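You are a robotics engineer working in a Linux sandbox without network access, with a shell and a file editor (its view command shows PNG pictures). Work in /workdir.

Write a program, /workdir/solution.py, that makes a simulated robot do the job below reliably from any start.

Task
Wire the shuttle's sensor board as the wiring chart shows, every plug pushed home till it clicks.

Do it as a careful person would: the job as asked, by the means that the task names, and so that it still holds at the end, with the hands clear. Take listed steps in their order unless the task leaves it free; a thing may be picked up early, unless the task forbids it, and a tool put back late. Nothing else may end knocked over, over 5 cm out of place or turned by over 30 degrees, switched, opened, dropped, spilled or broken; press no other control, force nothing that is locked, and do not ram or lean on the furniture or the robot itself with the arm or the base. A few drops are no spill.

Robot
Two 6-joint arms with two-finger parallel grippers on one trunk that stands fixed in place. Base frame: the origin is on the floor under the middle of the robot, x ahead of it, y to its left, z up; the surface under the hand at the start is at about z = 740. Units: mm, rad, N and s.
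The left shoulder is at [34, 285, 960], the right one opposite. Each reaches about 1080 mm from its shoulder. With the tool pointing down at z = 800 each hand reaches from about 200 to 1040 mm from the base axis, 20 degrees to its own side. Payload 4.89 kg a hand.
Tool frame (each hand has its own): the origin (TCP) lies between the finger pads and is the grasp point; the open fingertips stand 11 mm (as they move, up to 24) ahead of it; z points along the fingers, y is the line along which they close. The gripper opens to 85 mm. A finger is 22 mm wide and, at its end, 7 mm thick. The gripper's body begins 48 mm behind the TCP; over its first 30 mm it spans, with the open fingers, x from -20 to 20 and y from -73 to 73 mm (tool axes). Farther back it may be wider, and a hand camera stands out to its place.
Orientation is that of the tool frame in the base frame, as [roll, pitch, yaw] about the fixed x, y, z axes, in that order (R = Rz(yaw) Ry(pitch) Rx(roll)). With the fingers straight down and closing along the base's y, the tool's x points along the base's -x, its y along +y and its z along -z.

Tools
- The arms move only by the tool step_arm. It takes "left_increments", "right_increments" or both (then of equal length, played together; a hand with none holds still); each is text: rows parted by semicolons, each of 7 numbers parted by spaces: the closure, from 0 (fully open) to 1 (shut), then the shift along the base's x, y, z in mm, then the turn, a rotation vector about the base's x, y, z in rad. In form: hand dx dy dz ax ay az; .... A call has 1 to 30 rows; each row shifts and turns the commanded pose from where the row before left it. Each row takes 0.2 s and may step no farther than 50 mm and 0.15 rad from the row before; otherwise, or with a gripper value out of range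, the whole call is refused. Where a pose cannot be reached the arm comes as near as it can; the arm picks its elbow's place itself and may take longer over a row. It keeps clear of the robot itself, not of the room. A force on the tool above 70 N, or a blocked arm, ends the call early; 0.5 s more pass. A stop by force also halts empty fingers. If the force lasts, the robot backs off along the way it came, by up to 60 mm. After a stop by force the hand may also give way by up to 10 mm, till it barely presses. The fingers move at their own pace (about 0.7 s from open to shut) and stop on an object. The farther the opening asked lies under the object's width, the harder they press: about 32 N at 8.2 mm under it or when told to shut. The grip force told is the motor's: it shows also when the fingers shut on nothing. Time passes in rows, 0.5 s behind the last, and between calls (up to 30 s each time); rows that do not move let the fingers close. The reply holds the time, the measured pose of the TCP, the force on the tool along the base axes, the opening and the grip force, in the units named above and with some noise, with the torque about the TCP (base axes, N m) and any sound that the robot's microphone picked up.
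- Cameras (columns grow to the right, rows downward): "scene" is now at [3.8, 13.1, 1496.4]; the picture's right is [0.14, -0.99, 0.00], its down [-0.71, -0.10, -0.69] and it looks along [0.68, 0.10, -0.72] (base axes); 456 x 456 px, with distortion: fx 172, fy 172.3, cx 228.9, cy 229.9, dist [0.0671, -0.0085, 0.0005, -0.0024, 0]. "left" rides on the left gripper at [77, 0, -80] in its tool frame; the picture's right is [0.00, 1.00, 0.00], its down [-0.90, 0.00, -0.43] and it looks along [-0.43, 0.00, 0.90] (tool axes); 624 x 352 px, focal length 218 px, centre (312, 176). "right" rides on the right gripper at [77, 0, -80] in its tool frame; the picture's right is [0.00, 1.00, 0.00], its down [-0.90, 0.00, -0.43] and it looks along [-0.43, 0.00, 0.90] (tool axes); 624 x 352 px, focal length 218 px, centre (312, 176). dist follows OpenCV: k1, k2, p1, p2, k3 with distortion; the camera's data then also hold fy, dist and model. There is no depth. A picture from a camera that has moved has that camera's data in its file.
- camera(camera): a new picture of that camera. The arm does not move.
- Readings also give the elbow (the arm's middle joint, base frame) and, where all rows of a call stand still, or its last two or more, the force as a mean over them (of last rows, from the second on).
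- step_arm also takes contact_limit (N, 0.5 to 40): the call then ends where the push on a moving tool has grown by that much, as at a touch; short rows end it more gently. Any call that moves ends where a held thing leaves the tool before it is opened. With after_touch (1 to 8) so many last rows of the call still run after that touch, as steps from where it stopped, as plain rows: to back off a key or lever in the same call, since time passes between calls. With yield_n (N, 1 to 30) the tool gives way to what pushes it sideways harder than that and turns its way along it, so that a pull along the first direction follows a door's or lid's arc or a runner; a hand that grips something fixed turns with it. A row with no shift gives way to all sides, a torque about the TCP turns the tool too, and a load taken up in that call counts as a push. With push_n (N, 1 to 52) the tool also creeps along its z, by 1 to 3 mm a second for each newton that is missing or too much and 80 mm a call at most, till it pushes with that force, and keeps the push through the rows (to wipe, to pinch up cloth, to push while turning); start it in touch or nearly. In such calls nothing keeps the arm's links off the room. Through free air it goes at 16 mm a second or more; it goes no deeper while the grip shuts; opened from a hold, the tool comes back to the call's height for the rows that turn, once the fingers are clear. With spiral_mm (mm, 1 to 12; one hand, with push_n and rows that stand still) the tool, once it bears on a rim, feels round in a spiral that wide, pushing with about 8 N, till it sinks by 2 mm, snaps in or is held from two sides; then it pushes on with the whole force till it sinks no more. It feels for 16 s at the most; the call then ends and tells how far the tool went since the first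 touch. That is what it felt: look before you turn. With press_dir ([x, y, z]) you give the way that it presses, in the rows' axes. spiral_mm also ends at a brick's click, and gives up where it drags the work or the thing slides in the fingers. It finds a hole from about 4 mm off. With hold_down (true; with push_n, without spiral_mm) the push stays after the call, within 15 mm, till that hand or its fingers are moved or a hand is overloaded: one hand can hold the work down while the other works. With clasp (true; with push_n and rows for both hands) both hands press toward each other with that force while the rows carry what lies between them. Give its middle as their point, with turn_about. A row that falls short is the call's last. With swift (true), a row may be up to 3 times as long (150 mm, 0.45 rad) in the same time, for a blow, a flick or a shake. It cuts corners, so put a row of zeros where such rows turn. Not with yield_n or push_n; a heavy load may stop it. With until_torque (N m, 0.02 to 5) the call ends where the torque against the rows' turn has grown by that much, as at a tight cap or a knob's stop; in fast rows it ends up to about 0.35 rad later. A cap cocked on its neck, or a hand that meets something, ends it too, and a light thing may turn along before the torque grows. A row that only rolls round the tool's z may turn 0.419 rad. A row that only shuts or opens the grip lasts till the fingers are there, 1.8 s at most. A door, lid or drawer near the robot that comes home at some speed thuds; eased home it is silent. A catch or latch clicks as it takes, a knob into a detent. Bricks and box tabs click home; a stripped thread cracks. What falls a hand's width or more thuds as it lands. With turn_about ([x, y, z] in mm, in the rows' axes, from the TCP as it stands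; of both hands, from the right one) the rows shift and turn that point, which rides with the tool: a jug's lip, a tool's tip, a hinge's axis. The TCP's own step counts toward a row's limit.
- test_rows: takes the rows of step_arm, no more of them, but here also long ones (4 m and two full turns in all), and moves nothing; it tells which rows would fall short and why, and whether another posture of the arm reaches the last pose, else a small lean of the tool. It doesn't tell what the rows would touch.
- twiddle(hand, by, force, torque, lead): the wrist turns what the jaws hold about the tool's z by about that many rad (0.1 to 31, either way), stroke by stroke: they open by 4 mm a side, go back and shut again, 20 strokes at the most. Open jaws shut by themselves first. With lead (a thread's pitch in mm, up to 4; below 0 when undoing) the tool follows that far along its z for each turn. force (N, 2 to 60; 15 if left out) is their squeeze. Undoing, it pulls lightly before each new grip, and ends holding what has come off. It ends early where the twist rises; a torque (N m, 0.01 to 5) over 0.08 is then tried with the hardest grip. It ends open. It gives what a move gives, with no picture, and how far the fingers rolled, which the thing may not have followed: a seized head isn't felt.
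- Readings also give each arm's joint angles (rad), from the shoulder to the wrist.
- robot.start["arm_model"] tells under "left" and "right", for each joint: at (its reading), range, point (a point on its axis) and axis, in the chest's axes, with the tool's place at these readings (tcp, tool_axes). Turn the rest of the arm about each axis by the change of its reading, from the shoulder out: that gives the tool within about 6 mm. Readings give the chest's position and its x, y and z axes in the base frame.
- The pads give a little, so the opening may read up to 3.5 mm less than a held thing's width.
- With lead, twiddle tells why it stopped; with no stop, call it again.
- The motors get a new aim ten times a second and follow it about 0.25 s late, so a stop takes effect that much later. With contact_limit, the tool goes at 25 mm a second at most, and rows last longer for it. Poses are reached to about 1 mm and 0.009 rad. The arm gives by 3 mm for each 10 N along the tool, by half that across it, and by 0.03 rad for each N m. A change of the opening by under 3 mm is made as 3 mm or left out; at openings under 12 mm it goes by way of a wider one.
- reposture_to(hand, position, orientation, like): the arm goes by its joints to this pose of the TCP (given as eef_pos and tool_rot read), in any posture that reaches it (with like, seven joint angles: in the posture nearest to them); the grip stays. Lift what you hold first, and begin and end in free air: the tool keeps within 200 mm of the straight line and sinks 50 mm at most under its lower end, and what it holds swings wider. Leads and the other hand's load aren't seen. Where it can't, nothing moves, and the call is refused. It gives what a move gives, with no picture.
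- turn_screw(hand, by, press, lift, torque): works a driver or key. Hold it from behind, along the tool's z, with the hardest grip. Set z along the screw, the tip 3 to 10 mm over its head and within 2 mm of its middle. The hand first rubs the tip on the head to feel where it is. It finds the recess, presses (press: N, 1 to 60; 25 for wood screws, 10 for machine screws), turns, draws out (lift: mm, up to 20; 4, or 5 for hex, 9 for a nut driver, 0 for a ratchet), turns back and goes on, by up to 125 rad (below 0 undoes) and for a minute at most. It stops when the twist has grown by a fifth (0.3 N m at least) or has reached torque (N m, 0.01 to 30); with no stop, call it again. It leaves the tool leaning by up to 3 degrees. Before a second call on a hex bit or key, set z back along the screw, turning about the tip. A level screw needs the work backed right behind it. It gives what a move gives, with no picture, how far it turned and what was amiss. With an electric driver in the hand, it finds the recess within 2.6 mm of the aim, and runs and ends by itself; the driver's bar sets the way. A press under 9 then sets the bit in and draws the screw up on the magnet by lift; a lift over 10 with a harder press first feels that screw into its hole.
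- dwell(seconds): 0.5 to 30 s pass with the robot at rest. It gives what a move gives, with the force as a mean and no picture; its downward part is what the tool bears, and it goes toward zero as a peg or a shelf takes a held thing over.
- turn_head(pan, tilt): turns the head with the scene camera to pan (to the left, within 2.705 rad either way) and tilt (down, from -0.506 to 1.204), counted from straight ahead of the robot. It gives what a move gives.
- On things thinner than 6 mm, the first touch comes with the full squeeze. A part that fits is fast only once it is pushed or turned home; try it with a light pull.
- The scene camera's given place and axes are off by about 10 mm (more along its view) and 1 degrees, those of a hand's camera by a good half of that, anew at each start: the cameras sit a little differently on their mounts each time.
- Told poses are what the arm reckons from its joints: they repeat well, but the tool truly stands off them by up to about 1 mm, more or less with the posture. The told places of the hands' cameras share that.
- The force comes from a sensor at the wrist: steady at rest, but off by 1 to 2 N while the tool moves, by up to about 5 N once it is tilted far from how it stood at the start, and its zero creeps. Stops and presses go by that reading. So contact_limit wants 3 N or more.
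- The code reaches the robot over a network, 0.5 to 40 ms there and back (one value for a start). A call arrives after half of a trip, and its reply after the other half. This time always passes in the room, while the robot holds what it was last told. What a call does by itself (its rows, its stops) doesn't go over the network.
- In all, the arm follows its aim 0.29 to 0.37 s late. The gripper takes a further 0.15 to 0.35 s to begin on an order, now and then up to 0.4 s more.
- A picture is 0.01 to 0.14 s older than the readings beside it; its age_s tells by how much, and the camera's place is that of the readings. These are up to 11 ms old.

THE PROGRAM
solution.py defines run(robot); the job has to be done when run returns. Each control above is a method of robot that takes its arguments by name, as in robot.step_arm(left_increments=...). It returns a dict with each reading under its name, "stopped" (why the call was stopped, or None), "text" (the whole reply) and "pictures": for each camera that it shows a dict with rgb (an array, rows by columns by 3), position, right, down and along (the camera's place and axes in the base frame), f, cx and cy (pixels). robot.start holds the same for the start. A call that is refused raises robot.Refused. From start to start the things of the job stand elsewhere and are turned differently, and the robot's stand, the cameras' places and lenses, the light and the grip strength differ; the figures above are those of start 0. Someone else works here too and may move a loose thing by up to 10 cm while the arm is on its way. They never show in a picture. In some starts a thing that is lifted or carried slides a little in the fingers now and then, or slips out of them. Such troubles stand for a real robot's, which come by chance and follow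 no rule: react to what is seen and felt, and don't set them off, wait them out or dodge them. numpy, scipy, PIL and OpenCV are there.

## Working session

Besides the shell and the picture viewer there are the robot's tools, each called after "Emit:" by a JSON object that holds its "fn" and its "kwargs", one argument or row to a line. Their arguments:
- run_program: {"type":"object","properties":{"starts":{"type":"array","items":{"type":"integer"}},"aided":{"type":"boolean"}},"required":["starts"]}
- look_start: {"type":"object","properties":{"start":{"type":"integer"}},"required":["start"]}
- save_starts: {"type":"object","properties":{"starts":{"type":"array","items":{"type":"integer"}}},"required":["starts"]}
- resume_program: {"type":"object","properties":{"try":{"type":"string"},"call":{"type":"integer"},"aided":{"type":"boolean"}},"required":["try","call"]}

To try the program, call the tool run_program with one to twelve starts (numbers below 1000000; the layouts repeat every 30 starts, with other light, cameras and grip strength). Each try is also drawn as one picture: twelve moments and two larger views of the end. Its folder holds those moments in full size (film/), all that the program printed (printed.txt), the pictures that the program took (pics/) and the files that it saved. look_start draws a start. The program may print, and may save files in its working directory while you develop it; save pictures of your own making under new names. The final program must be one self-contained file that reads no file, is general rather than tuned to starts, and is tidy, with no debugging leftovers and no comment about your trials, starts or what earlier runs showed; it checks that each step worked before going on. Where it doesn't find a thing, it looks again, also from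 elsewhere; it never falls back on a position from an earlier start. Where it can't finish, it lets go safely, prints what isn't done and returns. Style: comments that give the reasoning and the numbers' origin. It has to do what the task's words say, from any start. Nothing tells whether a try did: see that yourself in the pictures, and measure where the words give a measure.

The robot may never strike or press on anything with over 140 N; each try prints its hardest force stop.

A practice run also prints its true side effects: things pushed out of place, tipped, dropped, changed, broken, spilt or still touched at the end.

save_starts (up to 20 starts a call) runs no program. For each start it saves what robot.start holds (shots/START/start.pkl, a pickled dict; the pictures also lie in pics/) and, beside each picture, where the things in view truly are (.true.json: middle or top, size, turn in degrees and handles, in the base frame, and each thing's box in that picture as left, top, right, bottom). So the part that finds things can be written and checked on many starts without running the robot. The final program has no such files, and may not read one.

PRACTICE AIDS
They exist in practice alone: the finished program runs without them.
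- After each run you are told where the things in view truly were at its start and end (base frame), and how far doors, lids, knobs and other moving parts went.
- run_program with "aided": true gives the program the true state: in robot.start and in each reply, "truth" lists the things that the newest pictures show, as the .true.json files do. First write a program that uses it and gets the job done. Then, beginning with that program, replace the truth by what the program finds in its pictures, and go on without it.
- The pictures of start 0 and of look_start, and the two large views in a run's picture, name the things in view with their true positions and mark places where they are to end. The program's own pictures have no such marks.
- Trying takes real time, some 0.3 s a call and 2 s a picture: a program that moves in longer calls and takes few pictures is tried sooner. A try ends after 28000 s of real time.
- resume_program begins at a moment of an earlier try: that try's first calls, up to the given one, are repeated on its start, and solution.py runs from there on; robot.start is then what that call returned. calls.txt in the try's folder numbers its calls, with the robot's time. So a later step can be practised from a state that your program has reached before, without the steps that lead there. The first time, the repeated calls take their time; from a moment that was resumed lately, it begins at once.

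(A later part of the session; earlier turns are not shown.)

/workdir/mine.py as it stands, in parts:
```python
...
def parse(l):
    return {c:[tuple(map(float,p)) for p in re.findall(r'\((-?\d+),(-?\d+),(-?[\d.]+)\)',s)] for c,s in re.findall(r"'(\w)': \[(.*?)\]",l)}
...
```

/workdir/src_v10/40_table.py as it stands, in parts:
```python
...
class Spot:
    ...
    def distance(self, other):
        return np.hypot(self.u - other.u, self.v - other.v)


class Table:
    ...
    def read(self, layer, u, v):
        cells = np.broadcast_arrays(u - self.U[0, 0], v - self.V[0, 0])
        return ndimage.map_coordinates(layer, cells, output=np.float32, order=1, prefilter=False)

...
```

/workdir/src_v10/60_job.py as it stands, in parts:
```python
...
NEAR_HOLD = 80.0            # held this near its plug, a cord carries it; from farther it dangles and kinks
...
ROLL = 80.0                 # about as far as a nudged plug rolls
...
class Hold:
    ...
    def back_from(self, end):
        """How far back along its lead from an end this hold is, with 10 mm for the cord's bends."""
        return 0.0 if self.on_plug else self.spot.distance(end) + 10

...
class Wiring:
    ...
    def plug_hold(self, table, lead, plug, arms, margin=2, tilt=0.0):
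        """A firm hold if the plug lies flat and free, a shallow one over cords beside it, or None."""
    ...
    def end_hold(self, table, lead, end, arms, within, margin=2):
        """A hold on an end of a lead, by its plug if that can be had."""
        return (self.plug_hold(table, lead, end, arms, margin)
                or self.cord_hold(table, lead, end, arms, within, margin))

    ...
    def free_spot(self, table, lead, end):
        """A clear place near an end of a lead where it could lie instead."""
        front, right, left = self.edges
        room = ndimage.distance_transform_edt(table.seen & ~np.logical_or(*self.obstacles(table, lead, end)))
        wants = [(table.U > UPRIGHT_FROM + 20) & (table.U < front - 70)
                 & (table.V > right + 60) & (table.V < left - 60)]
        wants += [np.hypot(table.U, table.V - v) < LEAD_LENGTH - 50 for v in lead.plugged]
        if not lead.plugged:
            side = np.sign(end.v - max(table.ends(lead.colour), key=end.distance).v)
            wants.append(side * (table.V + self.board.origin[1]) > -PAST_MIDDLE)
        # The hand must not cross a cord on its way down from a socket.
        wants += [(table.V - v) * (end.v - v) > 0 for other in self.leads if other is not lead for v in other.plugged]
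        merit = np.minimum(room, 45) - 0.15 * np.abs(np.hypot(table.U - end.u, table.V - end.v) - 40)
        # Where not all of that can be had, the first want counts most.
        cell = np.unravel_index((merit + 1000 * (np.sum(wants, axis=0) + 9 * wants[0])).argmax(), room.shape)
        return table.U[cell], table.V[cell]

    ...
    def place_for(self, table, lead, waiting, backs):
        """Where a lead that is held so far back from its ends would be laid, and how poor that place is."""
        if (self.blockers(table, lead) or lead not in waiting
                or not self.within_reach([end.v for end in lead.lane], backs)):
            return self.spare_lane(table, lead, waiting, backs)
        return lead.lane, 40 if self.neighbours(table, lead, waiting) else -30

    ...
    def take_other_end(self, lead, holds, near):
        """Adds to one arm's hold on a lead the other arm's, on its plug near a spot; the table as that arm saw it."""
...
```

```bash
cd /workdir && sed -n 520,715p src/60_job.py
```

```text
        room = {1: left, -1: -right}
        self.leads.sort(key=lambda lead: (room[lead.side], abs(lead.sensor)))
        for k, lead in enumerate(self.leads):
            group = [other for other in self.leads if other.side == lead.side]
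            # From just where the hand needn't lean to 100 mm off the front edge.
            back, behind = UPRIGHT_FROM + 28, len(group) - 1 - group.index(lead)
            u = back + behind * min(75, (front - 98 - back) / max(len(group) - 1, 1))
            vs = lead.side * np.arange(max(lead.side * lead.port - 20, 20), room[lead.side] - LEAD_LENGTH - 60, 5)
            # The inner plug must stay clear of the cords that will by then leave their sockets.
            taken = np.array([np.inf] + [v for other in self.leads[:k] for v in (other.port, other.sensor)])
            v = max(vs, key=lambda v: min(np.abs(taken - v).min(), 50) - 0.1 * abs(v))
            # The outer plug lies beyond the board's end, so it can keep farther from the front edge.
            lead.lane = laid_out(*[u - 30, u][::lead.side], v + lead.side * LEAD_LENGTH / 2)
        dbg('lanes', {lead.colour: lead.lane for lead in self.leads})

    @staticmethod
    def in_lane(table, lead):
        """Whether a lead lies in its lane, or has shown that it will not stay there."""
        plugs = table.plugs[lead.colour]
        return len(plugs) == 2 and (lead.times_laid >= 3 or not lead.kinked and all(
            abs(plug.u - goal.u) < 30 and abs(plug.v - goal.v) < 15 for plug, goal in zip(plugs, lead.lane)))

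    def blockers(self, table, lead, margin=15):
        """The leads that lie within the margin of this one's lane, or where the fingers come down at its ends."""
        return [other for other in self.leads if other is not lead
                and (table.touches(table.cords[other.colour], lead.lane[0], LEAD_LENGTH + PLUG_TIP, PLUG_TIP, margin)
                     or any(table.touches(table.cords[other.colour], end, 15, 15, 24) for end in lead.lane))]

    def neighbours(self, table, lead, waiting):
        """The waiting leads on which a wave of this one could come to lie in its lane."""
        return [other for other in self.blockers(table, lead, WAVE + 10) if other in waiting]

    def within_reach(self, vs, backs):
        """Whether each arm reaches what lies so many mm back along the cord from its plug at these v."""
        return np.all([(back == 0) | (arm.side * (v + self.board.origin[1]) - back > -PAST_MIDDLE)
                       for arm, v, back in zip(self.arms, vs, backs)], axis=0)

    def spare_lane(self, table, lead, waiting, backs):
        """Where a lead can lie for now, out of the way of the first one waiting, and how poor that place is."""
        front, right, left = self.edges
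        us, vs = np.arange(UPRIGHT_FROM + 3, front - 40, 6), np.arange(right + 60, left - 60 - LEAD_LENGTH, 20)
        us_left, us_right, vs = (x.ravel() for x in np.meshgrid(us, us, vs))
        keep = (np.abs(us_left - us_right) < 110) & self.within_reach((vs + LEAD_LENGTH, vs), backs)
        u, v = np.array([us_left, us_right])[:, keep], vs[keep]
        v = np.array([v + np.sqrt(LEAD_LENGTH ** 2 - (u[0] - u[1]) ** 2), v])
        part = np.linspace(-0.06, 1.06, 57)[:, None]
        line = u[0] + part * (u[1] - u[0]), v[0] + part * (v[1] - v[0])
        taken = table.other_cords(lead.colour) | table.outlines(
            [plug for other in self.leads if other is not lead for plug in table.plugs[other.colour]])
        room = table.read(ndimage.distance_transform_edt(~taken), *line)
        # Lying on another lead would trap it; the fingers want 22 mm at the plugs; the edge is a danger.
        cost = (np.interp(room.min(0), [3, WAVE, 30, 50], [150, 50, 10, 0])
                + np.interp(np.minimum(room[:6].min(0), room[-6:].min(0)), [14, 24, 45], [150, 15, 0])
                + np.interp(front - u.max(0) - 40 * lead.kinked, [40, 75, 100, 160], [140, 40, 10, 0]))
        for other in waiting:
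            if other is not lead:
                # The fingers that come for its plugs would set this lead rolling.
                for plug in table.plugs[other.colour]:
                    cost += np.interp(np.hypot(line[0] - plug.u, line[1] - plug.v).min(0), [24, 42], [60, 0])
                a, b = other.lane
                within = (line[1] < a.v + 50) & (line[1] > b.v - 50)
                in_way = (within & (np.abs(line[0] - np.interp(line[1], [b.v, a.v], [b.u, a.u])) < 42)).any(0)
                # In the next one's lane it would have to move again at once, in a later one's perhaps never.
                later = 12 if other.side == waiting[0].side else 3
                cost += in_way * (100 * (1 + lead.times_parked) if other is waiting[0] else later)
        best = None, np.inf
        for k in np.argsort(cost):
            goals = laid_out(*u[:, k], v[:, k].mean())
            leans = [self.lean_needed(goal, [arm]) for arm, goal in zip(self.arms, goals)]
            if None not in leans and cost[k] + 60 * max(leans) < best[1]:
                best = goals, cost[k] + 60 * max(leans)
            if cost[k] > best[1]:
                break
        return best

    def place_for(self, table, lead, waiting, backs):
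        """Where a lead that is held so far back from its ends would be laid, and how poor that place is."""
        if (self.blockers(table, lead) or lead not in waiting
                or not self.within_reach([end.v for end in lead.lane], backs)):
            return self.spare_lane(table, lead, waiting, backs)
        return lead.lane, 40 if self.neighbours(table, lead, waiting) else -30

    def plan_lift(self, table, lead, waiting, within):
        """The cost of lifting a lead within so many mm of both ends, the arms' plans and its goals, or None."""
        ends = table.ends(lead.colour)
        holds = [self.end_hold(table, lead, end, [arm], within) for arm, end in zip(self.arms, ends)]
        if not all(holds) or holds[0].spot.distance(holds[1].spot) < HANDS_APART:
            return None
        goals, cost = self.place_for(table, lead, waiting, [hold.back_from(end) for hold, end in zip(holds, ends)])
        if not goals:
            return None
        cost += sum(20 * (not hold.on_plug) + 20 * (not hold.firm) for hold in holds)
        for hold, goal in zip(holds, goals):
            # Turned the long way round, an end would put a loop in its cord.
            if abs(hold.spot.yaw - goal.yaw) > np.pi:
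                hold.flip = np.pi
        return cost, {arm: (lead, hold) for arm, hold in zip(self.arms, holds)}, goals

    def note_lift(self, lead, goals):
        lead.lifted = 1 + max(other.lifted for other in self.leads)
        lead.times_laid += goals is lead.lane
        lead.times_parked += goals is not lead.lane
        lead.forget()

    def lift(self, lead, way, holds, goals):
        """Lifts a lead that is held at both ends and lays it straight between the goals."""
        self.note_lift(lead, goals)
        # How much of the lead hangs beyond each hand. Along a cord that is less sure, so 10 mm are
        # added, and the hands never stretch it.
        at = [2.0 * np.hypot(way[0] - holds[arm].spot.u, way[1] - holds[arm].spot.v).argmin() for arm in self.arms]
        beyond = np.array([at[0], 2.0 * way.shape[1] - at[1]]) * [not holds[arm].on_plug for arm in self.arms]
        if beyond.any():
            beyond *= max(LEAD_LENGTH - (at[1] - at[0]) + 10, 0) / beyond.sum()
        goals = {arm: Spot(*goal.at(-back), goal.yaw) for arm, goal, back in zip(self.arms, goals, beyond)}
        # A kinked lead springs off to one side when it is let go. Drawn 20 mm longer than it lies,
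        # it is pulled with some 7 N, which takes the kink out.
        stretch = 10.0 * (lead.kinked and not beyond.any())
        lead.kinked &= not stretch
        # The sagging middle and a dangling plug have to pass over the other leads. The stiff cord holds
        # that plug some 45 mm out; the hands move to above it, so that it neither drags nor curls under.
        self.carry(holds, goals, max(80, beyond.max() + 40), np.maximum(beyond - 45, 0) @ [1, -1], stretch)

    def take_other_end(self, lead, holds, near):
        """Adds to one arm's hold on a lead the other arm's, on its plug near a spot; the table as that arm saw it."""
        other, = (arm for arm in self.arms if arm not in holds)
        table = Table(self.board, self.views_from_above({other: near.v}), self.edges)
        dbg_table(table)
        for plug in table.plugs[lead.colour]:
            if len(holds) == 1 and plug.distance(near) < 130 and (hold := self.plug_hold(table, lead, plug, [other])):
                holds.update(self.take({other: (lead, hold)}) or {})
        return table

    def lift_off(self, table, plans, waiting):
        """Moves a plug off a lead on which it rests near the front edge; False if neither plug does.

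        The grip alone can set that lead rolling, so the other hand holds its far end meanwhile.
        """
        for k, (arm, helper) in enumerate((self.arms, self.arms[::-1])):
            lead, hold = plans[arm]
            for under in self.leads:
                if (under is not lead and hold.on_plug and hold.spot.u > self.edges[0] - 110
                        and table.rests_on(hold.spot, under.colour)
                        and (guard := self.end_hold(table, under, table.ends(under.colour)[1 - k], [helper], FAR_HOLD))
                        and guard.spot.distance(hold.spot) > HANDS_APART):
                    dbg('lift off', lead.colour, under.colour)
                    if holds := self.take({arm: (lead, hold), helper: (under, guard)}):
                        clear = Spot(*self.free_spot(table, lead, hold.spot), arm.side * np.pi / 2)
                        self.carry({arm: holds.pop(arm)}, {arm: clear}, 25)
                        self.secure(table, under, holds, hold.spot, waiting)
                    return True
        return False

    def secure(self, table, lead, holds, freed, waiting):
        """Takes a lead away from the edge, by the hand that holds it and the one that has just freed it at a spot.

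        Let go where it is, it could roll off, unless it lies well in or under some other lead.
        """
        (arm, hold), = holds.items()
        kept, loose = table.ends(lead.colour)[::arm.side]
        way = table.trace(lead.colour)
        rest = way[:, np.hypot(way[0] - freed.u, way[1] - freed.v) > PLUG_TIP + 10]
        if (max(kept.u, loose.u) < self.edges[0] - ROLL
                or any(table.covered(lead.colour, other.colour, rest) > 1.0 for other in self.leads)):
            dbg('secure: trapped')
            return let_go(holds)
        now = self.take_other_end(lead, holds, loose)
        for colour in COLOURS:
            table.cords[colour] |= now.cords[colour]
        goals, _ = self.place_for(table, lead, waiting, [hold.back_from(kept), 0.0][::arm.side])
        dbg('secure', len(holds), goals)
        if len(holds) == 2 and goals:
            self.lift(lead, way, holds, goals)
        elif len(holds) == 2 or any(plug.distance(loose) < 130 and self.from_edge(plug) > 25
                                    for plug in now.plugs[lead.colour]):
            let_go(holds)
        else:
            self.hoist(table, lead, holds, kept, Spot(self.edges[0], (kept.v + loose.v) / 2, 0.0), waiting)

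    def pull_apart(self, table, pair):
        """Draws two leads that are wound round each other off to opposite sides."""
        front, right, left = self.edges
        options = []
        for leads in (pair, pair[::-1]):
            ends = [table.ends(lead.colour)[k] for k, lead in enumerate(leads)]
            holds = [self.end_hold(table, lead, end, [arm], FAR_HOLD) for arm, lead, end in zip(self.arms, leads, ends)]
            if all(holds) and holds[0].spot.v - holds[1].spot.v > HANDS_APART:
                # The farther they already stand out on those sides, the less has to slide through.
                options.append((ends[0].v - ends[1].v, leads, ends, holds))
        if not options:
            return self.loosen(table, pair[0], min(table.ends(pair[0].colour), key=lambda end: end.u))
        _, leads, ends, holds = max(options, key=lambda option: option[0])
        dbg('pull apart', [lead.colour for lead in leads])
        if not (holds := self.take(dict(zip(self.arms, zip(leads, holds))))):
            return
        others = [table.cords[lead.colour] for lead in self.leads if lead not in leads]
        room = ndimage.distance_transform_edt(~np.any(others, axis=0))
```

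```bash
cd /workdir && grep -n -i -E "lift off|secure|hoist|carried|chosen|covers" runs/041_start608/printed.txt | cut -c1-220 | head -40; echo; grep -n -i -E "lift off|secure|hoist|carried|chosen|covers" runs/041_start708/printed.txt | cut -c1-220 | head -60; cat sim.sh; cat build.sh
```

```text
#!/bin/bash
(python3 sim1.py $(seq 0 14) "$@" > /tmp/s1.txt 2>&1 &  python3 sim1.py $(seq 15 29) "$@" > /tmp/s2.txt 2>&1; wait)
echo "$@" $(cat /tmp/s1.txt /tmp/s2.txt | grep -v MEAN | awk '{s+=$4;r+=$7;n++;if($4>m)m=$4} END{print "steps",s/n,"max",m,"risk",r/n, "n",n}')
#!/bin/bash
# build.sh [extra files]: joins src/NN_*.py and extras to solution.py
cd /workdir; cat src/[0-9]*.py > core.py; cat core.py "$@" > solution.py
```

```bash
cd /workdir && ls runs/041_start608 | head -20; cat summ.sh; cat src/dbg.py
```

```text
board.pkl
calls.txt
film
film.png
log.txt
m00.jpg
m01.jpg
m02.jpg
m03.jpg
m04.jpg
m05.jpg
m06.jpg
m07.jpg
m08.jpg
m09.jpg
m10.jpg
m11.jpg
m12.jpg
m13.jpg
m14.jpg
#!/bin/bash
# summ.sh RUN : short summary of each try in a run
for d in runs/$1_start*; do echo -n "== ${d#*_start} lifts $(grep -c 'carried' $d/log.txt): "; grep -E '^# v[0-9]+ (lift off|connect|loosen|sweep|GRIP|LOST|SPIRAL|HEARD|pull|haul|FINAL|press.*(CLICK|False))' $d/log.txt | sed -E 's/^# v[0-9]+ //; s/connect (.)[a-z]* -?[0-9]+ \((-?[0-9]+),(-?[0-9]+)[^)]*\).*/\1\2/; s/loosen (.)[a-z]* .*/L\1/; s/(SPIRAL) .*/\1/; s/pull apart.*/PA/; s/GRIP FAILED.*/GF/; s/haul in.*/HAUL/' | tr '\n' ' '; echo; done

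import json as _json, pickle as _pickle
np.set_printoptions(precision=3,suppress=True,linewidth=200)
_look=Arm.look
_n=[0]
def _dlook(self):
    self.wait()
    r=self.robot.camera(camera=self.name)
    v=View(r["pictures"][self.name], self.width, self.mount)
    v.truth=r.get('truth');v.n=_n[0]
    ok,png=cv2.imencode('.png',v.rgb)
    pic={k:x for k,x in r["pictures"][self.name].items() if k!='rgb'}
    _pickle.dump(dict(pic=pic,png=png,width=self.width,mount=self.mount,arm=self.name,truth=v.truth,t=self.reply['time'],aim=self.aim),open(f'v{_n[0]:03d}.pkl','wb'));_n[0]+=1
    return v
Arm.look=_dlook
_play=play
_log=open('log.txt','w')
def play(rows,**k):
    s=_play(rows,**k)
    for self,rr in rows.items():
        r=self.reply
        print(r['time'],self.name,len(rr),{a:b for a,b in k.items() if a!='press_dir'} or '','aim',self.aim.round(2),'at',r[self.name+'_eef_pos'],'F',r[self.name+'_contact_force'],'w',self.width,(s or '')[:110],r.get('heard') or '',file=_log,flush=True)
    if r.get('heard') and r['heard']!='snap': dbg('HEARD',r['time'],r['heard'])
    return s
def dbg(*a): print('#',f'v{_n[0]-1}',*a,file=_log,flush=True)
Spot.__repr__=lambda s:f'({s.u:.0f},{s.v:.0f},{s.yaw:.2f})'
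Hold.__repr__=lambda s:f'{"plug" if s.on_plug else "cord"}{s.spot}/d{s.depth:.1f}r{s.lean:.2f}'
_Tinit=Table.__init__
def _dT(self,board,views,*a,**k):
    _Tinit(self,board,views,*a,**k);self.views=views;self.b=board
    _pickle.dump((board.origin,board.yaw,board.sensors),open('board.pkl','wb'))
Table.__init__=_dT
_m=[0]
def dbg_table(T):
    g=T.b.point(T.U,T.V,748);best=np.full(T.U.shape,1e9);im=np.zeros(T.U.shape+(3,),np.uint8)
    for w in T.views:
        d=np.linalg.norm(g-w.origin,axis=2);m=(w.sample(g,w.unhidden())>0)&(d<best);im[m]=w.sample(g)[m];best[m]=d[m]
    for k,ps in T.plugs.items():
        for p in ps:
            P=lambda a:(int(round(p.at(a)[1]-T.V[0,0])),int(round(p.at(a)[0]-T.U[0,0])))
            cv2.line(im,P(36),P(48),(255,0,255),2)
    im=np.ascontiguousarray(im[70:455,::-1,::-1][:,100:1580])
    cv2.putText(im,f'm{_m[0]} v{_n[0]-1}',(5,30),0,.9,(0,255,255),2)
    cv2.imwrite(f'm{_m[0]:02d}.jpg',im);dbg('map',_m[0],{k[0]:v for k,v in T.plugs.items()});_m[0]+=1
def dbg_held(arm,b,v): pass
_work=Wiring.work
def _dwork(self):
    try: _work(self)
    finally:
        if self.edges: self.whole_table()
        out={}
        for v in (300,0,-300):
            arm=self.arm_for(self.board.pose(120,v,930));arm.opening=FULL_OPENING;hop({arm:self.board.pose(120,v,930)})
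            for t in arm.look().truth or []:
                if 'plug' in t['name']:
                    u,vv=self.board.place(np.array(t['centre']));out[t['name'][0],round(vv/10)*10]=(round(u),int(t['centre'][2]),t['tilt'])
        dbg('FINAL',len(out),{k:x for k,x in out.items() if not (x[0]<=18 and x[1]==792)})
Wiring.work=_dwork
Board.place=lambda self,p:np.array([-(p-self.origin)@self.inward,(p-self.origin)@self.left])
```

```bash
cd /workdir && grep -E "^# " runs/041_start608/log.txt | grep -E "lift off|secure|hoist|carried|chosen|covers|map" | cut -c1-260 | head -24; echo; grep -E "^# " runs/041_start708/log.txt | grep -E "lift off|secure|hoist|carried|chosen|covers" | cut -c1-200 | head -70
```

```text
# v26 map 0 {'r': [(187,201,1.56), (188,-312,-1.56)], 'y': [(61,172,1.56), (52,-340,-1.52)], 'g': [(107,305,1.61), (212,-183,-2.14)], 'b': [(261,153,1.60), (241,-360,-1.52)], 'w': [(147,243,1.64), (103,-272,-1.47)]}
# v26 covers {'gw': 3.3, 'gr': 1.3} exposed:b movers:g
# v26 chosen blue 60
# v28 carried [(231,563,1.57), (231,48,-1.57)]  None [15.6, 15.6]
# v32 map 1 {'r': [(187,201,1.56), (188,-312,-1.57)], 'y': [(61,172,1.55), (52,-340,-1.51)], 'g': [(107,305,1.63), (212,-183,-2.14)], 'b': [(233,564,1.52), (233,48,-1.52)], 'w': [(147,243,1.64), (103,-273,-1.47)]}
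# v32 covers {'gw': 3.0, 'gr': 1.3} movers:g
# v32 chosen green 61
# v32 lift off green red
# v34 carried [(233,-233,-1.57)]  None [15.6]
# v34 secure: trapped
# v42 map 2 {'r': [(186,200,1.56), (160,-315,-1.44)], 'y': [(45,168,1.52), (109,-342,-1.68)], 'g': [(143,202,0.54)], 'b': [(232,563,1.57), (240,50,-1.51)], 'w': [(165,238,1.54), (130,-276,-1.62)]}
# v43 hoist green (308,99,-2.59) plug(143,202,0.53)/d7.0r0.00 [(75,582,1.52), (99,68,-1.62)]
# v44 map 3 {'r': [(186,201,1.56), (159,-323,-1.44)], 'y': [(46,169,1.51)], 'g': [(72,60,-1.32)], 'b': [(240,48,-1.52)], 'w': [(167,240,1.58), (129,-279,-1.60)]}
# v44 carried [(75,582,1.52), (99,68,-1.62)]  None [15.6]
# v48 map 4 {'r': [(186,201,1.56), (160,-312,-1.44)], 'y': [(46,168,1.51), (109,-339,-1.70)], 'g': [(76,584,1.51), (76,67,-1.35)], 'b': [(232,565,1.57), (241,47,-1.53)], 'w': [(168,240,1.59), (130,-278,-1.62)]}
# v48 covers {} movers:y beside:gw
# v48 chosen yellow 67
# v50 carried [(141,582,1.62), (117,68,-1.52)]  None [16.0, 15.6]
# v54 map 5 {'r': [(187,200,1.56), (160,-312,-1.44)], 'y': [(140,583,1.59), (115,69,-1.51)], 'g': [(76,584,1.51), (76,67,-1.36)], 'b': [(232,565,1.58), (241,47,-1.53)], 'w': [(168,239,1.59), (129,-277,-1.59)]}
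# v54 covers {} movers:r beside:w
# v54 chosen red -10
# v56 carried [(100,-130,1.63), (70,-645,-1.51)]  None [15.6, 15.6]
# v60 map 6 {'r': [(101,-131,1.58), (68,-645,-1.45)], 'y': [(140,583,1.60), (115,70,-1.50)], 'g': [(76,583,1.52), (76,67,-1.36)], 'b': [(232,565,1.57), (241,48,-1.53)], 'w': [(170,239,1.60), (140,-279,-1.49)]}
# v60 covers {} movers:gw

# v26 covers {'gw': 2.7} movers:g beside:br
# v26 chosen green 40
# v26 lift off green blue
# v28 carried [(214,-315,-1.57)]  None [15.2]
# v29 secure 1 [(237,562,1.57), (237,47,-1.57)]
# v33 covers {'gw': 2.2} falling:b exposed:br movers:b
# v33 chosen blue 80
# v35 carried [(70,535,1.51), (97,63,-1.63)]  None [15.7, 2.9]
# v39 covers {'gw': 2.3} exposed:r movers:g beside:r
# v39 chosen green 25
# v41 carried [(165,580,1.65), (123,67,-1.49)]  None [15.7, 15.7]
# v45 covers {} exposed:w movers:yw beside:br
# v45 chosen white 30
# v47 carried [(152,-60,1.63), (125,-530,-1.51)]  None [15.7, 2.9]
# v51 covers {} exposed:r movers:yw beside:b
# v51 chosen red 23
# v53 carried [(201,-98,1.57), (201,-613,-1.57)]  None [16.0, 15.7]
# v57 covers {} movers:yw beside:b
# v57 chosen white -30
# v59 carried [(152,-60,1.63), (122,-575,-1.51)]  None [15.7, 15.7]
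# v63 covers {} movers:y beside:b
# v67 covers {'by': 5.6} movers:b beside:g
# v67 chosen blue 94
# v69 carried [(195,522,1.57), (195,7,-1.57)]  None [15.7, 15.7]
# v73 covers {'yg': 11.1, 'gy': 11.1, 'yw': 3.0, 'by': 1.3} movers:b
# v73 chosen blue 40
# v75 carried [(75,502,1.57), (75,-13,-1.57)]  None [15.7, 16.0]
# v79 covers {'yg': 11.5, 'gy': 11.5, 'yw': 3.3, 'ry': 0.0} movers:r
# v79 chosen red 127
# v81 carried [(224,-172,1.72), (153,-633,-1.42)] 3.999999999999993 None [3.2, 15.2]
# v85 covers {'yg': 11.1, 'gy': 11.1, 'yw': 2.7}
# v87 carried [(162,574,1.57), (82,-653,-1.57)]  None [15.7, 15.7]
# v91 covers {'yw': 13.5, 'wy': 13.5}
# v93 carried [(232,573,1.57), (82,-653,-1.57)]  None [15.7, 15.7]
# v97 covers {} movers:y
# v97 chosen yellow 28
# v99 carried [(147,-39,1.62), (123,-553,-1.52)]  None [15.7, 15.7]
# v103 covers {} movers:yr
# v103 chosen yellow 27
# v105 carried [(147,-59,1.63), (117,-573,-1.51)]  None [15.7, 15.7]
# v109 covers {} movers:yr
# v109 chosen yellow 27
# v111 carried [(147,-59,1.63), (117,-573,-1.51)]  None [15.7, 15.7]
# v115 covers {} movers:yr
# v115 chosen yellow 27
# v117 carried [(147,-59,1.63), (117,-573,-1.51)]  None [15.7, 15.7]
# v121 covers {} movers:yr
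# v121 chosen yellow 27
# v123 carried [(147,-59,1.63), (117,-573,-1.51)]  None [15.7, 15.2]
# v127 covers {} movers:yr
# v127 chosen yellow 27
# v129 carried [(147,-59,1.63), (117,-573,-1.51)]  None [15.7, 15.7]
# v133 covers {} movers:yr
# v133 chosen yellow 27
# v135 carried [(147,-39,1.62), (123,-553,-1.52)]  None [15.7, 15.7]
# v139 covers {} movers:r
# v139 chosen red -30
# v141 carried [(100,-130,1.63), (70,-645,-1.51)]  None [16.0, 15.7]
# v145 covers {} movers:yg beside:r
# v145 chosen green -30
# v147 carried [(205,-50,1.63), (175,-565,-1.51)]  None [15.2, 15.7]
# v151 covers {} movers:yb beside:r
# v151 chosen blue -30
# v153 carried [(70,535,1.51), (100,20,-1.63)]  None [15.7, 15.2]
# v157 covers {} movers:y beside:r
# v157 chosen yellow 41
# v159 carried [(135,582,1.57), (135,67,-1.57)]  None [15.7, 15.7]
# v163 covers {} movers:w
# v163 chosen white -30
# v165 carried [(152,-60,1.63), (122,-575,-1.51)]  None [15.7, 15.2]
```

```bash
cd /workdir && python - <<'EOF'
import re
p='src/60_job.py'
s=open(p).read()
def rep(a,b):
    global s
    assert s.count(a)==1,(s.count(a),a)
    s=s.replace(a,b)
rep("""        cost += sum(20 * (not hold.on_plug) + 20 * (not hold.firm) for hold in holds)
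""","""        cost += sum(20 * (not hold.on_plug) + 20 * (not hold.firm) for hold in holds)
        # Parking it where it already lies would gain nothing.
        cost += 100 * (goals is not lead.lane and all(goal.distance(end) < 30 for goal, end in zip(goals, ends)))
""")
rep("""        merit = np.minimum(room, 45) - 0.15 * np.abs(np.hypot(table.U - end.u, table.V - end.v) - 40)
""","""        # Best is a roomy place some 40 mm off, from which a plug cannot roll as far as the edge.
        merit = (np.minimum(room, 45) - 0.15 * np.abs(np.hypot(table.U - end.u, table.V - end.v) - 40)
                 - 0.5 * np.maximum(table.U - (front - ROLL - 30), 0))
""")
rep('''    def take_other_end(self, lead, holds, near):
        """Adds to one arm's hold on a lead the other arm's, on its plug near a spot; the table as that arm saw it."""
''','''    def take_other_end(self, lead, holds, near, within=0.0):
        """Adds to one arm's hold on a lead the other arm's, at its plug near a spot; the table as that arm saw it."""
''')
rep("""            if len(holds) == 1 and plug.distance(near) < 130 and (hold := self.plug_hold(table, lead, plug, [other])):
""","""            if (len(holds) == 1 and plug.distance(near) < 130
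                    and (hold := self.end_hold(table, lead, plug, [other], within))):
""")
rep("""        (arm, hold), = holds.items()
        kept, loose = table.ends(lead.colour)[::arm.side]
""","""        arm, = holds
        ends = dict(zip(self.arms, table.ends(lead.colour)))
        kept, loose = table.ends(lead.colour)[::arm.side]
""")
rep("""        now = self.take_other_end(lead, holds, loose)
""","""        now = self.take_other_end(lead, holds, loose, NEAR_HOLD)
""")
rep("""        goals, _ = self.place_for(table, lead, waiting, [hold.back_from(kept), 0.0][::arm.side])
""","""        backs = [holds[hand].back_from(end) if hand in holds else 0.0 for hand, end in ends.items()]
        goals, _ = self.place_for(table, lead, waiting, backs)
""")
open(p,'w').write(s)
EOF
grep -n "def ends" -A22 src/40_table.py; grep -n "def secure" -A32 src/60_job.py; sed -n 255,287p src/60_job.py; ./build.sh src/dbg.py; time ./sim.sh
```

```text
220:    def ends(self, colour):
221-        """A lead's two ends from left to right."""
222-        first = self.free_end(colour, Spot(0.0, self.V.min(), 0.0))
223-        ends = first, self.free_end(colour, first)
224-        if not first.score:
225-            ends = self.free_end(colour, ends[1]), ends[1]
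226-        return sorted(ends, key=lambda end: -end.v)
227-
228-    def trace(self, colour):
229-        """The u and v along a lead, left end first, 2 mm apart: the cheapest way over its colour."""
230-        cost = 1 / (0.03 + cv2.blur(self.shares[colour], (3, 3))[::2, ::2] ** 2)
231-        index = np.arange(cost.size).reshape(cost.shape)
232-        here, graph = index[:-1, 1:-1].ravel(), 0
233-        for down, right in ((0, 1), (1, -1), (1, 0), (1, 1)):
234-            there = here + down * cost.shape[1] + right
235-            price = (cost.flat[here] + cost.flat[there]) * np.hypot(down, right)
236-            graph = graph + sparse.csr_array((price, (here, there)), shape=(cost.size, cost.size))
237-        first, last = (np.hypot(self.U - end.u, self.V - end.v)[::2, ::2].argmin() for end in self.ends(colour))
238-        _, previous = csgraph.dijkstra(graph, directed=False, indices=last, return_predecessors=True)
239-        way = [first]
240-        while way[-1] != last:
241-            way.append(previous[way[-1]])
242-        u, v = (ndimage.gaussian_filter1d(grid[::2, ::2].flat[way], 2, mode="nearest") for grid in (self.U, self.V))
677:    def secure(self, table, lead, holds, freed, waiting):
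678-        """Takes a lead away from the edge, by the hand that holds it and the one that has just freed it at a spot.
679-
680-        Let go where it is, it could roll off, unless it lies well in or under some other lead.
681-        """
682-        arm, = holds
683-        ends = dict(zip(self.arms, table.ends(lead.colour)))
684-        kept, loose = table.ends(lead.colour)[::arm.side]
685-        way = table.trace(lead.colour)
686-        rest = way[:, np.hypot(way[0] - freed.u, way[1] - freed.v) > PLUG_TIP + 10]
687-        if (max(kept.u, loose.u) < self.edges[0] - ROLL
688-                or any(table.covered(lead.colour, other.colour, rest) > 1.0 for other in self.leads)):
689-            dbg('secure: trapped')
690-            return let_go(holds)
691-        now = self.take_other_end(lead, holds, loose, NEAR_HOLD)
692-        for colour in COLOURS:
693-            table.cords[colour] |= now.cords[colour]
694-        backs = [holds[hand].back_from(end) if hand in holds else 0.0 for hand, end in ends.items()]
695-        goals, _ = self.place_for(table, lead, waiting, backs)
696-        dbg('secure', len(holds), goals)
697-        if len(holds) == 2 and goals:
698-            self.lift(lead, way, holds, goals)
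699-        elif len(holds) == 2 or any(plug.distance(loose) < 130 and self.from_edge(plug) > 25
700-                                    for plug in now.plugs[lead.colour]):
701-            let_go(holds)
702-        else:
703-            self.hoist(table, lead, holds, kept, Spot(self.edges[0], (kept.v + loose.v) / 2, 0.0), waiting)
704-
705-    def pull_apart(self, table, pair):
706-        """Draws two leads that are wound round each other off to opposite sides."""
707-        front, right, left = self.edges
708-        options = []
709-        for leads in (pair, pair[::-1]):
            return None
        found.flip = hold.flip
        return found

    def descend(self, holds):
        """Lowers the open fingers round the things; the arms that met something on the way."""
        for arm, hold in holds.items():
            arm.opening = hold.opening
        move({arm: [hold.pose(self.board, back=22)] for arm, hold in holds.items()})
        for arm in holds:
            arm.trim()
        poses = {arm: hold.pose(self.board) for arm, hold in holds.items()}
        if stopped := move({arm: [pose] for arm, pose in poses.items()}, stride=4, contact_limit=5):
            dbg('touched', stopped[:40], [arm.position - pose[:3] for arm, pose in poses.items()])
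            # A touch within the last mm is the table's.
            if blocked := [arm for arm, pose in poses.items() if arm.position[2] > pose[2] + 1.2]:
                return [arm for arm in blocked if f"{arm.name} hand" in stopped] or blocked
            move({arm: [hold.pose(self.board, back=0.8)] for arm, hold in holds.items()})
        return []

    def take(self, plans, firm=False):
        """Grips each arm's lead by its planned hold, all at once; the holds as made, or None.

        A lead's free end often rolls when the other end is gripped or let go, so a hand that has
        got hold keeps it while the other tries again.
        """
        plans, held = dict(plans), {}
        for _ in range(5):
            for arm, (_, hold) in plans.items():
                arm.opening = hold.opening
            hop({arm: hold.pose(self.board, back=80) for arm, (_, hold) in plans.items()})
            found = {arm: self.check_hold(arm, *plan) for arm, plan in plans.items()}
            if refused := [arm for arm, hold in found.items() if not hold or (firm and not hold.firm)]:
steps 292.289 max planned, risk 3.98667 n 45
real	1m39.428s
user	1m53.476s
sys	0m3.195s
```

```bash
cd /workdir && cat /tmp/s1.txt /tmp/s2.txt | cut -c1-170
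```

```text
0 y0 39 8 steps 0.8s 10.9  r(207,207|-158) b(219,219|582) w g(81,129|580) r g b y
1 y0 41 11 steps 0.6s 14.3  b(147,129|-155) LOOSEN SWEEP w(207,207|585) LOOSEN S y(261,261|-35) g(75,81|545) r g b w y
2 y0 90 9 steps 0.9s 10.1  b(207,207|562) g(213,213|-78) y(75,75|482) r w g y(135,141|582) b y
3 y0 89 7 steps 1.0s 10.2  b(231,231|562) g(105,105|502) w y(147,141|582) r g b
4 y0 40 9 steps 0.9s 8.0  r(195,201|582) b(201,201|-98) w g(87,123|581) r y b(219,219|562) g b
5 y0 89 10 steps 0.9s 25.6  BOUND b(195,195|-158) BOUND PULL A w r(165,171|582) y(219,219|562) r y b(201,225|581) g b
6 y0 40 12 steps 0.9s 26.0  r(189,189|584) w(81,141|460) b(147,129|-156) LOOSEN SWEEP y(201,201|-36) g(237,237|564) r y b(195,189|-156) w b g
7 y0 41 9 steps 1.0s 13.8  r(177,195|563) b(195,183|-157) w g(81,129|581) r y b(201,225|582) g b
8 y0 40 10 steps 0.9s 12.3  b(231,231|583) LIFT O SECURE LETGO g(159,117|-159) w(99,129|582) y(75,87|483) r y g w b
9 y0 39 9 steps 1.0s 9.1  w b(153,153|580) g(117,117|520) y(75,75|560) r g y(207,207|580) b y
Traceback (most recent call last):
  File "/workdir/sim1.py", line 69, in <module>
    out.clear();t0=time.time();J.lay_out();s=''
                               ~~~~~~~~~^^
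  File "/workdir/core.py", line 1709, in lay_out
    self.improve(table, ways, waiting)
    ~~~~~~~~~~~~^^^^^^^^^^^^^^^^^^^^^^
  File "/workdir/core.py", line 1691, in improve
    if not self.lift_off(table, planned, waiting) and (holds := self.take(planned)):
           ~~~~~~~~~~~~~^^^^^^^^^^^^^^^^^^^^^^^^^
  File "/workdir/core.py", line 1513, in lift_off
    self.secure(table, under, holds, hold.spot, waiting)
    ~~~~~~~~~~~^^^^^^^^^^^^^^^^^^^^^^^^^^^^^^^^^^^^^^^^^
  File "/workdir/core.py", line 1531, in secure
    now = self.take_other_end(lead, holds, loose, NEAR_HOLD)
TypeError: toe() takes 3 positional arguments but 4 were given
15 y0 39 9 steps 0.7s 15.3  b(231,231|581) g(153,153|-159) y(105,75|500) w(159,135|580) r g w y b
16 y0 -60 8 steps 0.6s 15.0  b(237,237|582) y(81,75|582) g(129,123|582) w r g y b
17 y0 91 10 steps 0.7s 8.8  BOUND PULL A r(207,207|562) b(213,213|-78) g(99,117|562) w r y b(201,225|581) g b
Traceback (most recent call last):
  File "/workdir/sim1.py", line 69, in <module>
    out.clear();t0=time.time();J.lay_out();s=''
                               ~~~~~~~~~^^
  File "/workdir/core.py", line 1709, in lay_out
    self.improve(table, ways, waiting)
    ~~~~~~~~~~~~^^^^^^^^^^^^^^^^^^^^^^
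  File "/workdir/core.py", line 1691, in improve
    if not self.lift_off(table, planned, waiting) and (holds := self.take(planned)):
           ~~~~~~~~~~~~~^^^^^^^^^^^^^^^^^^^^^^^^^
  File "/workdir/core.py", line 1513, in lift_off
    self.secure(table, under, holds, hold.spot, waiting)
    ~~~~~~~~~~~^^^^^^^^^^^^^^^^^^^^^^^^^^^^^^^^^^^^^^^^^
  File "/workdir/core.py", line 1531, in secure
    now = self.take_other_end(lead, holds, loose, NEAR_HOLD)
TypeError: toe() takes 3 positional arguments but 4 were given
```

```bash
cd /workdir && python - <<'EOF'
p='src/60_job.py'
s=open(p).read()
def rep(a,b):
    global s
    assert s.count(a)==1,(s.count(a),a)
    s=s.replace(a,b)
rep("""        ends = dict(zip(self.arms, table.ends(lead.colour)))
        kept, loose = table.ends(lead.colour)[::arm.side]
""","""        ends = table.ends(lead.colour)
        kept, loose = ends[::arm.side]
""")
rep("for hand, end in ends.items()]","for hand, end in zip(self.arms, ends)]")
open(p,'w').write(s)
EOF
grep -n "def toe" sim1.py; sed -i -E 's/def toe\(([^)]*)\)/def toe(\1,within=0)/' sim1.py; ./build.sh src/dbg.py; ./sim.sh; python final.py; wc -l solution.py; python -m pyflakes solution.py 2>&1 | head
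```

```text
62:    def toe(lead,holds,near):
steps 9.56667 max 13 risk 14.9633 n 30
unused def run
1770 lines
1770 solution.py
python3.13: No module named pyflakes
```

```bash
cd /workdir && grep -n -i -E "dbg|pickle|open\(|truth|start [0-9]|TODO" solution.py | head; python -c "import ast;ast.parse(open('solution.py').read());print('ok')"; rm -rf src_v11; cp -r src src_v11; cp solution.py final_v11.py; head -30 solution.py
```

```text
ok
"""Wires the shuttle's sensor board as its chart shows.

The hand cameras measure the sockets, and read the chart by comparing its print with the sensors'
labels. The five leads are then untangled and laid side by side, and plugged in one after another.
A plug counts as home when its catch is heard to click, and each is pushed once more at the end.
Lengths are in mm, angles in rad and forces in N.
"""
import copy
import itertools

import cv2
import numpy as np
from scipy import ndimage, optimize, sparse
from scipy.sparse import csgraph
from scipy.spatial.distance import cdist
from scipy.spatial.transform import Rotation

UP = np.array([0.0, 0.0, 1.0])
SIDE = {"left": 1, "right": -1}

# The robot, from its description.
TABLE_Z = 740.0
CAMERA_AT = np.array([77.0, 0.0, -80.0])    # in the tool frame
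CAMERA_LEAN = 0.4448                        # from the tool's z towards its -x
FULL_OPENING = 85.0
PAD_HALF_WIDTH = 11.0
PAD_THICKNESS = 7.0


# ---------------------------------------------------------------- geometry
```

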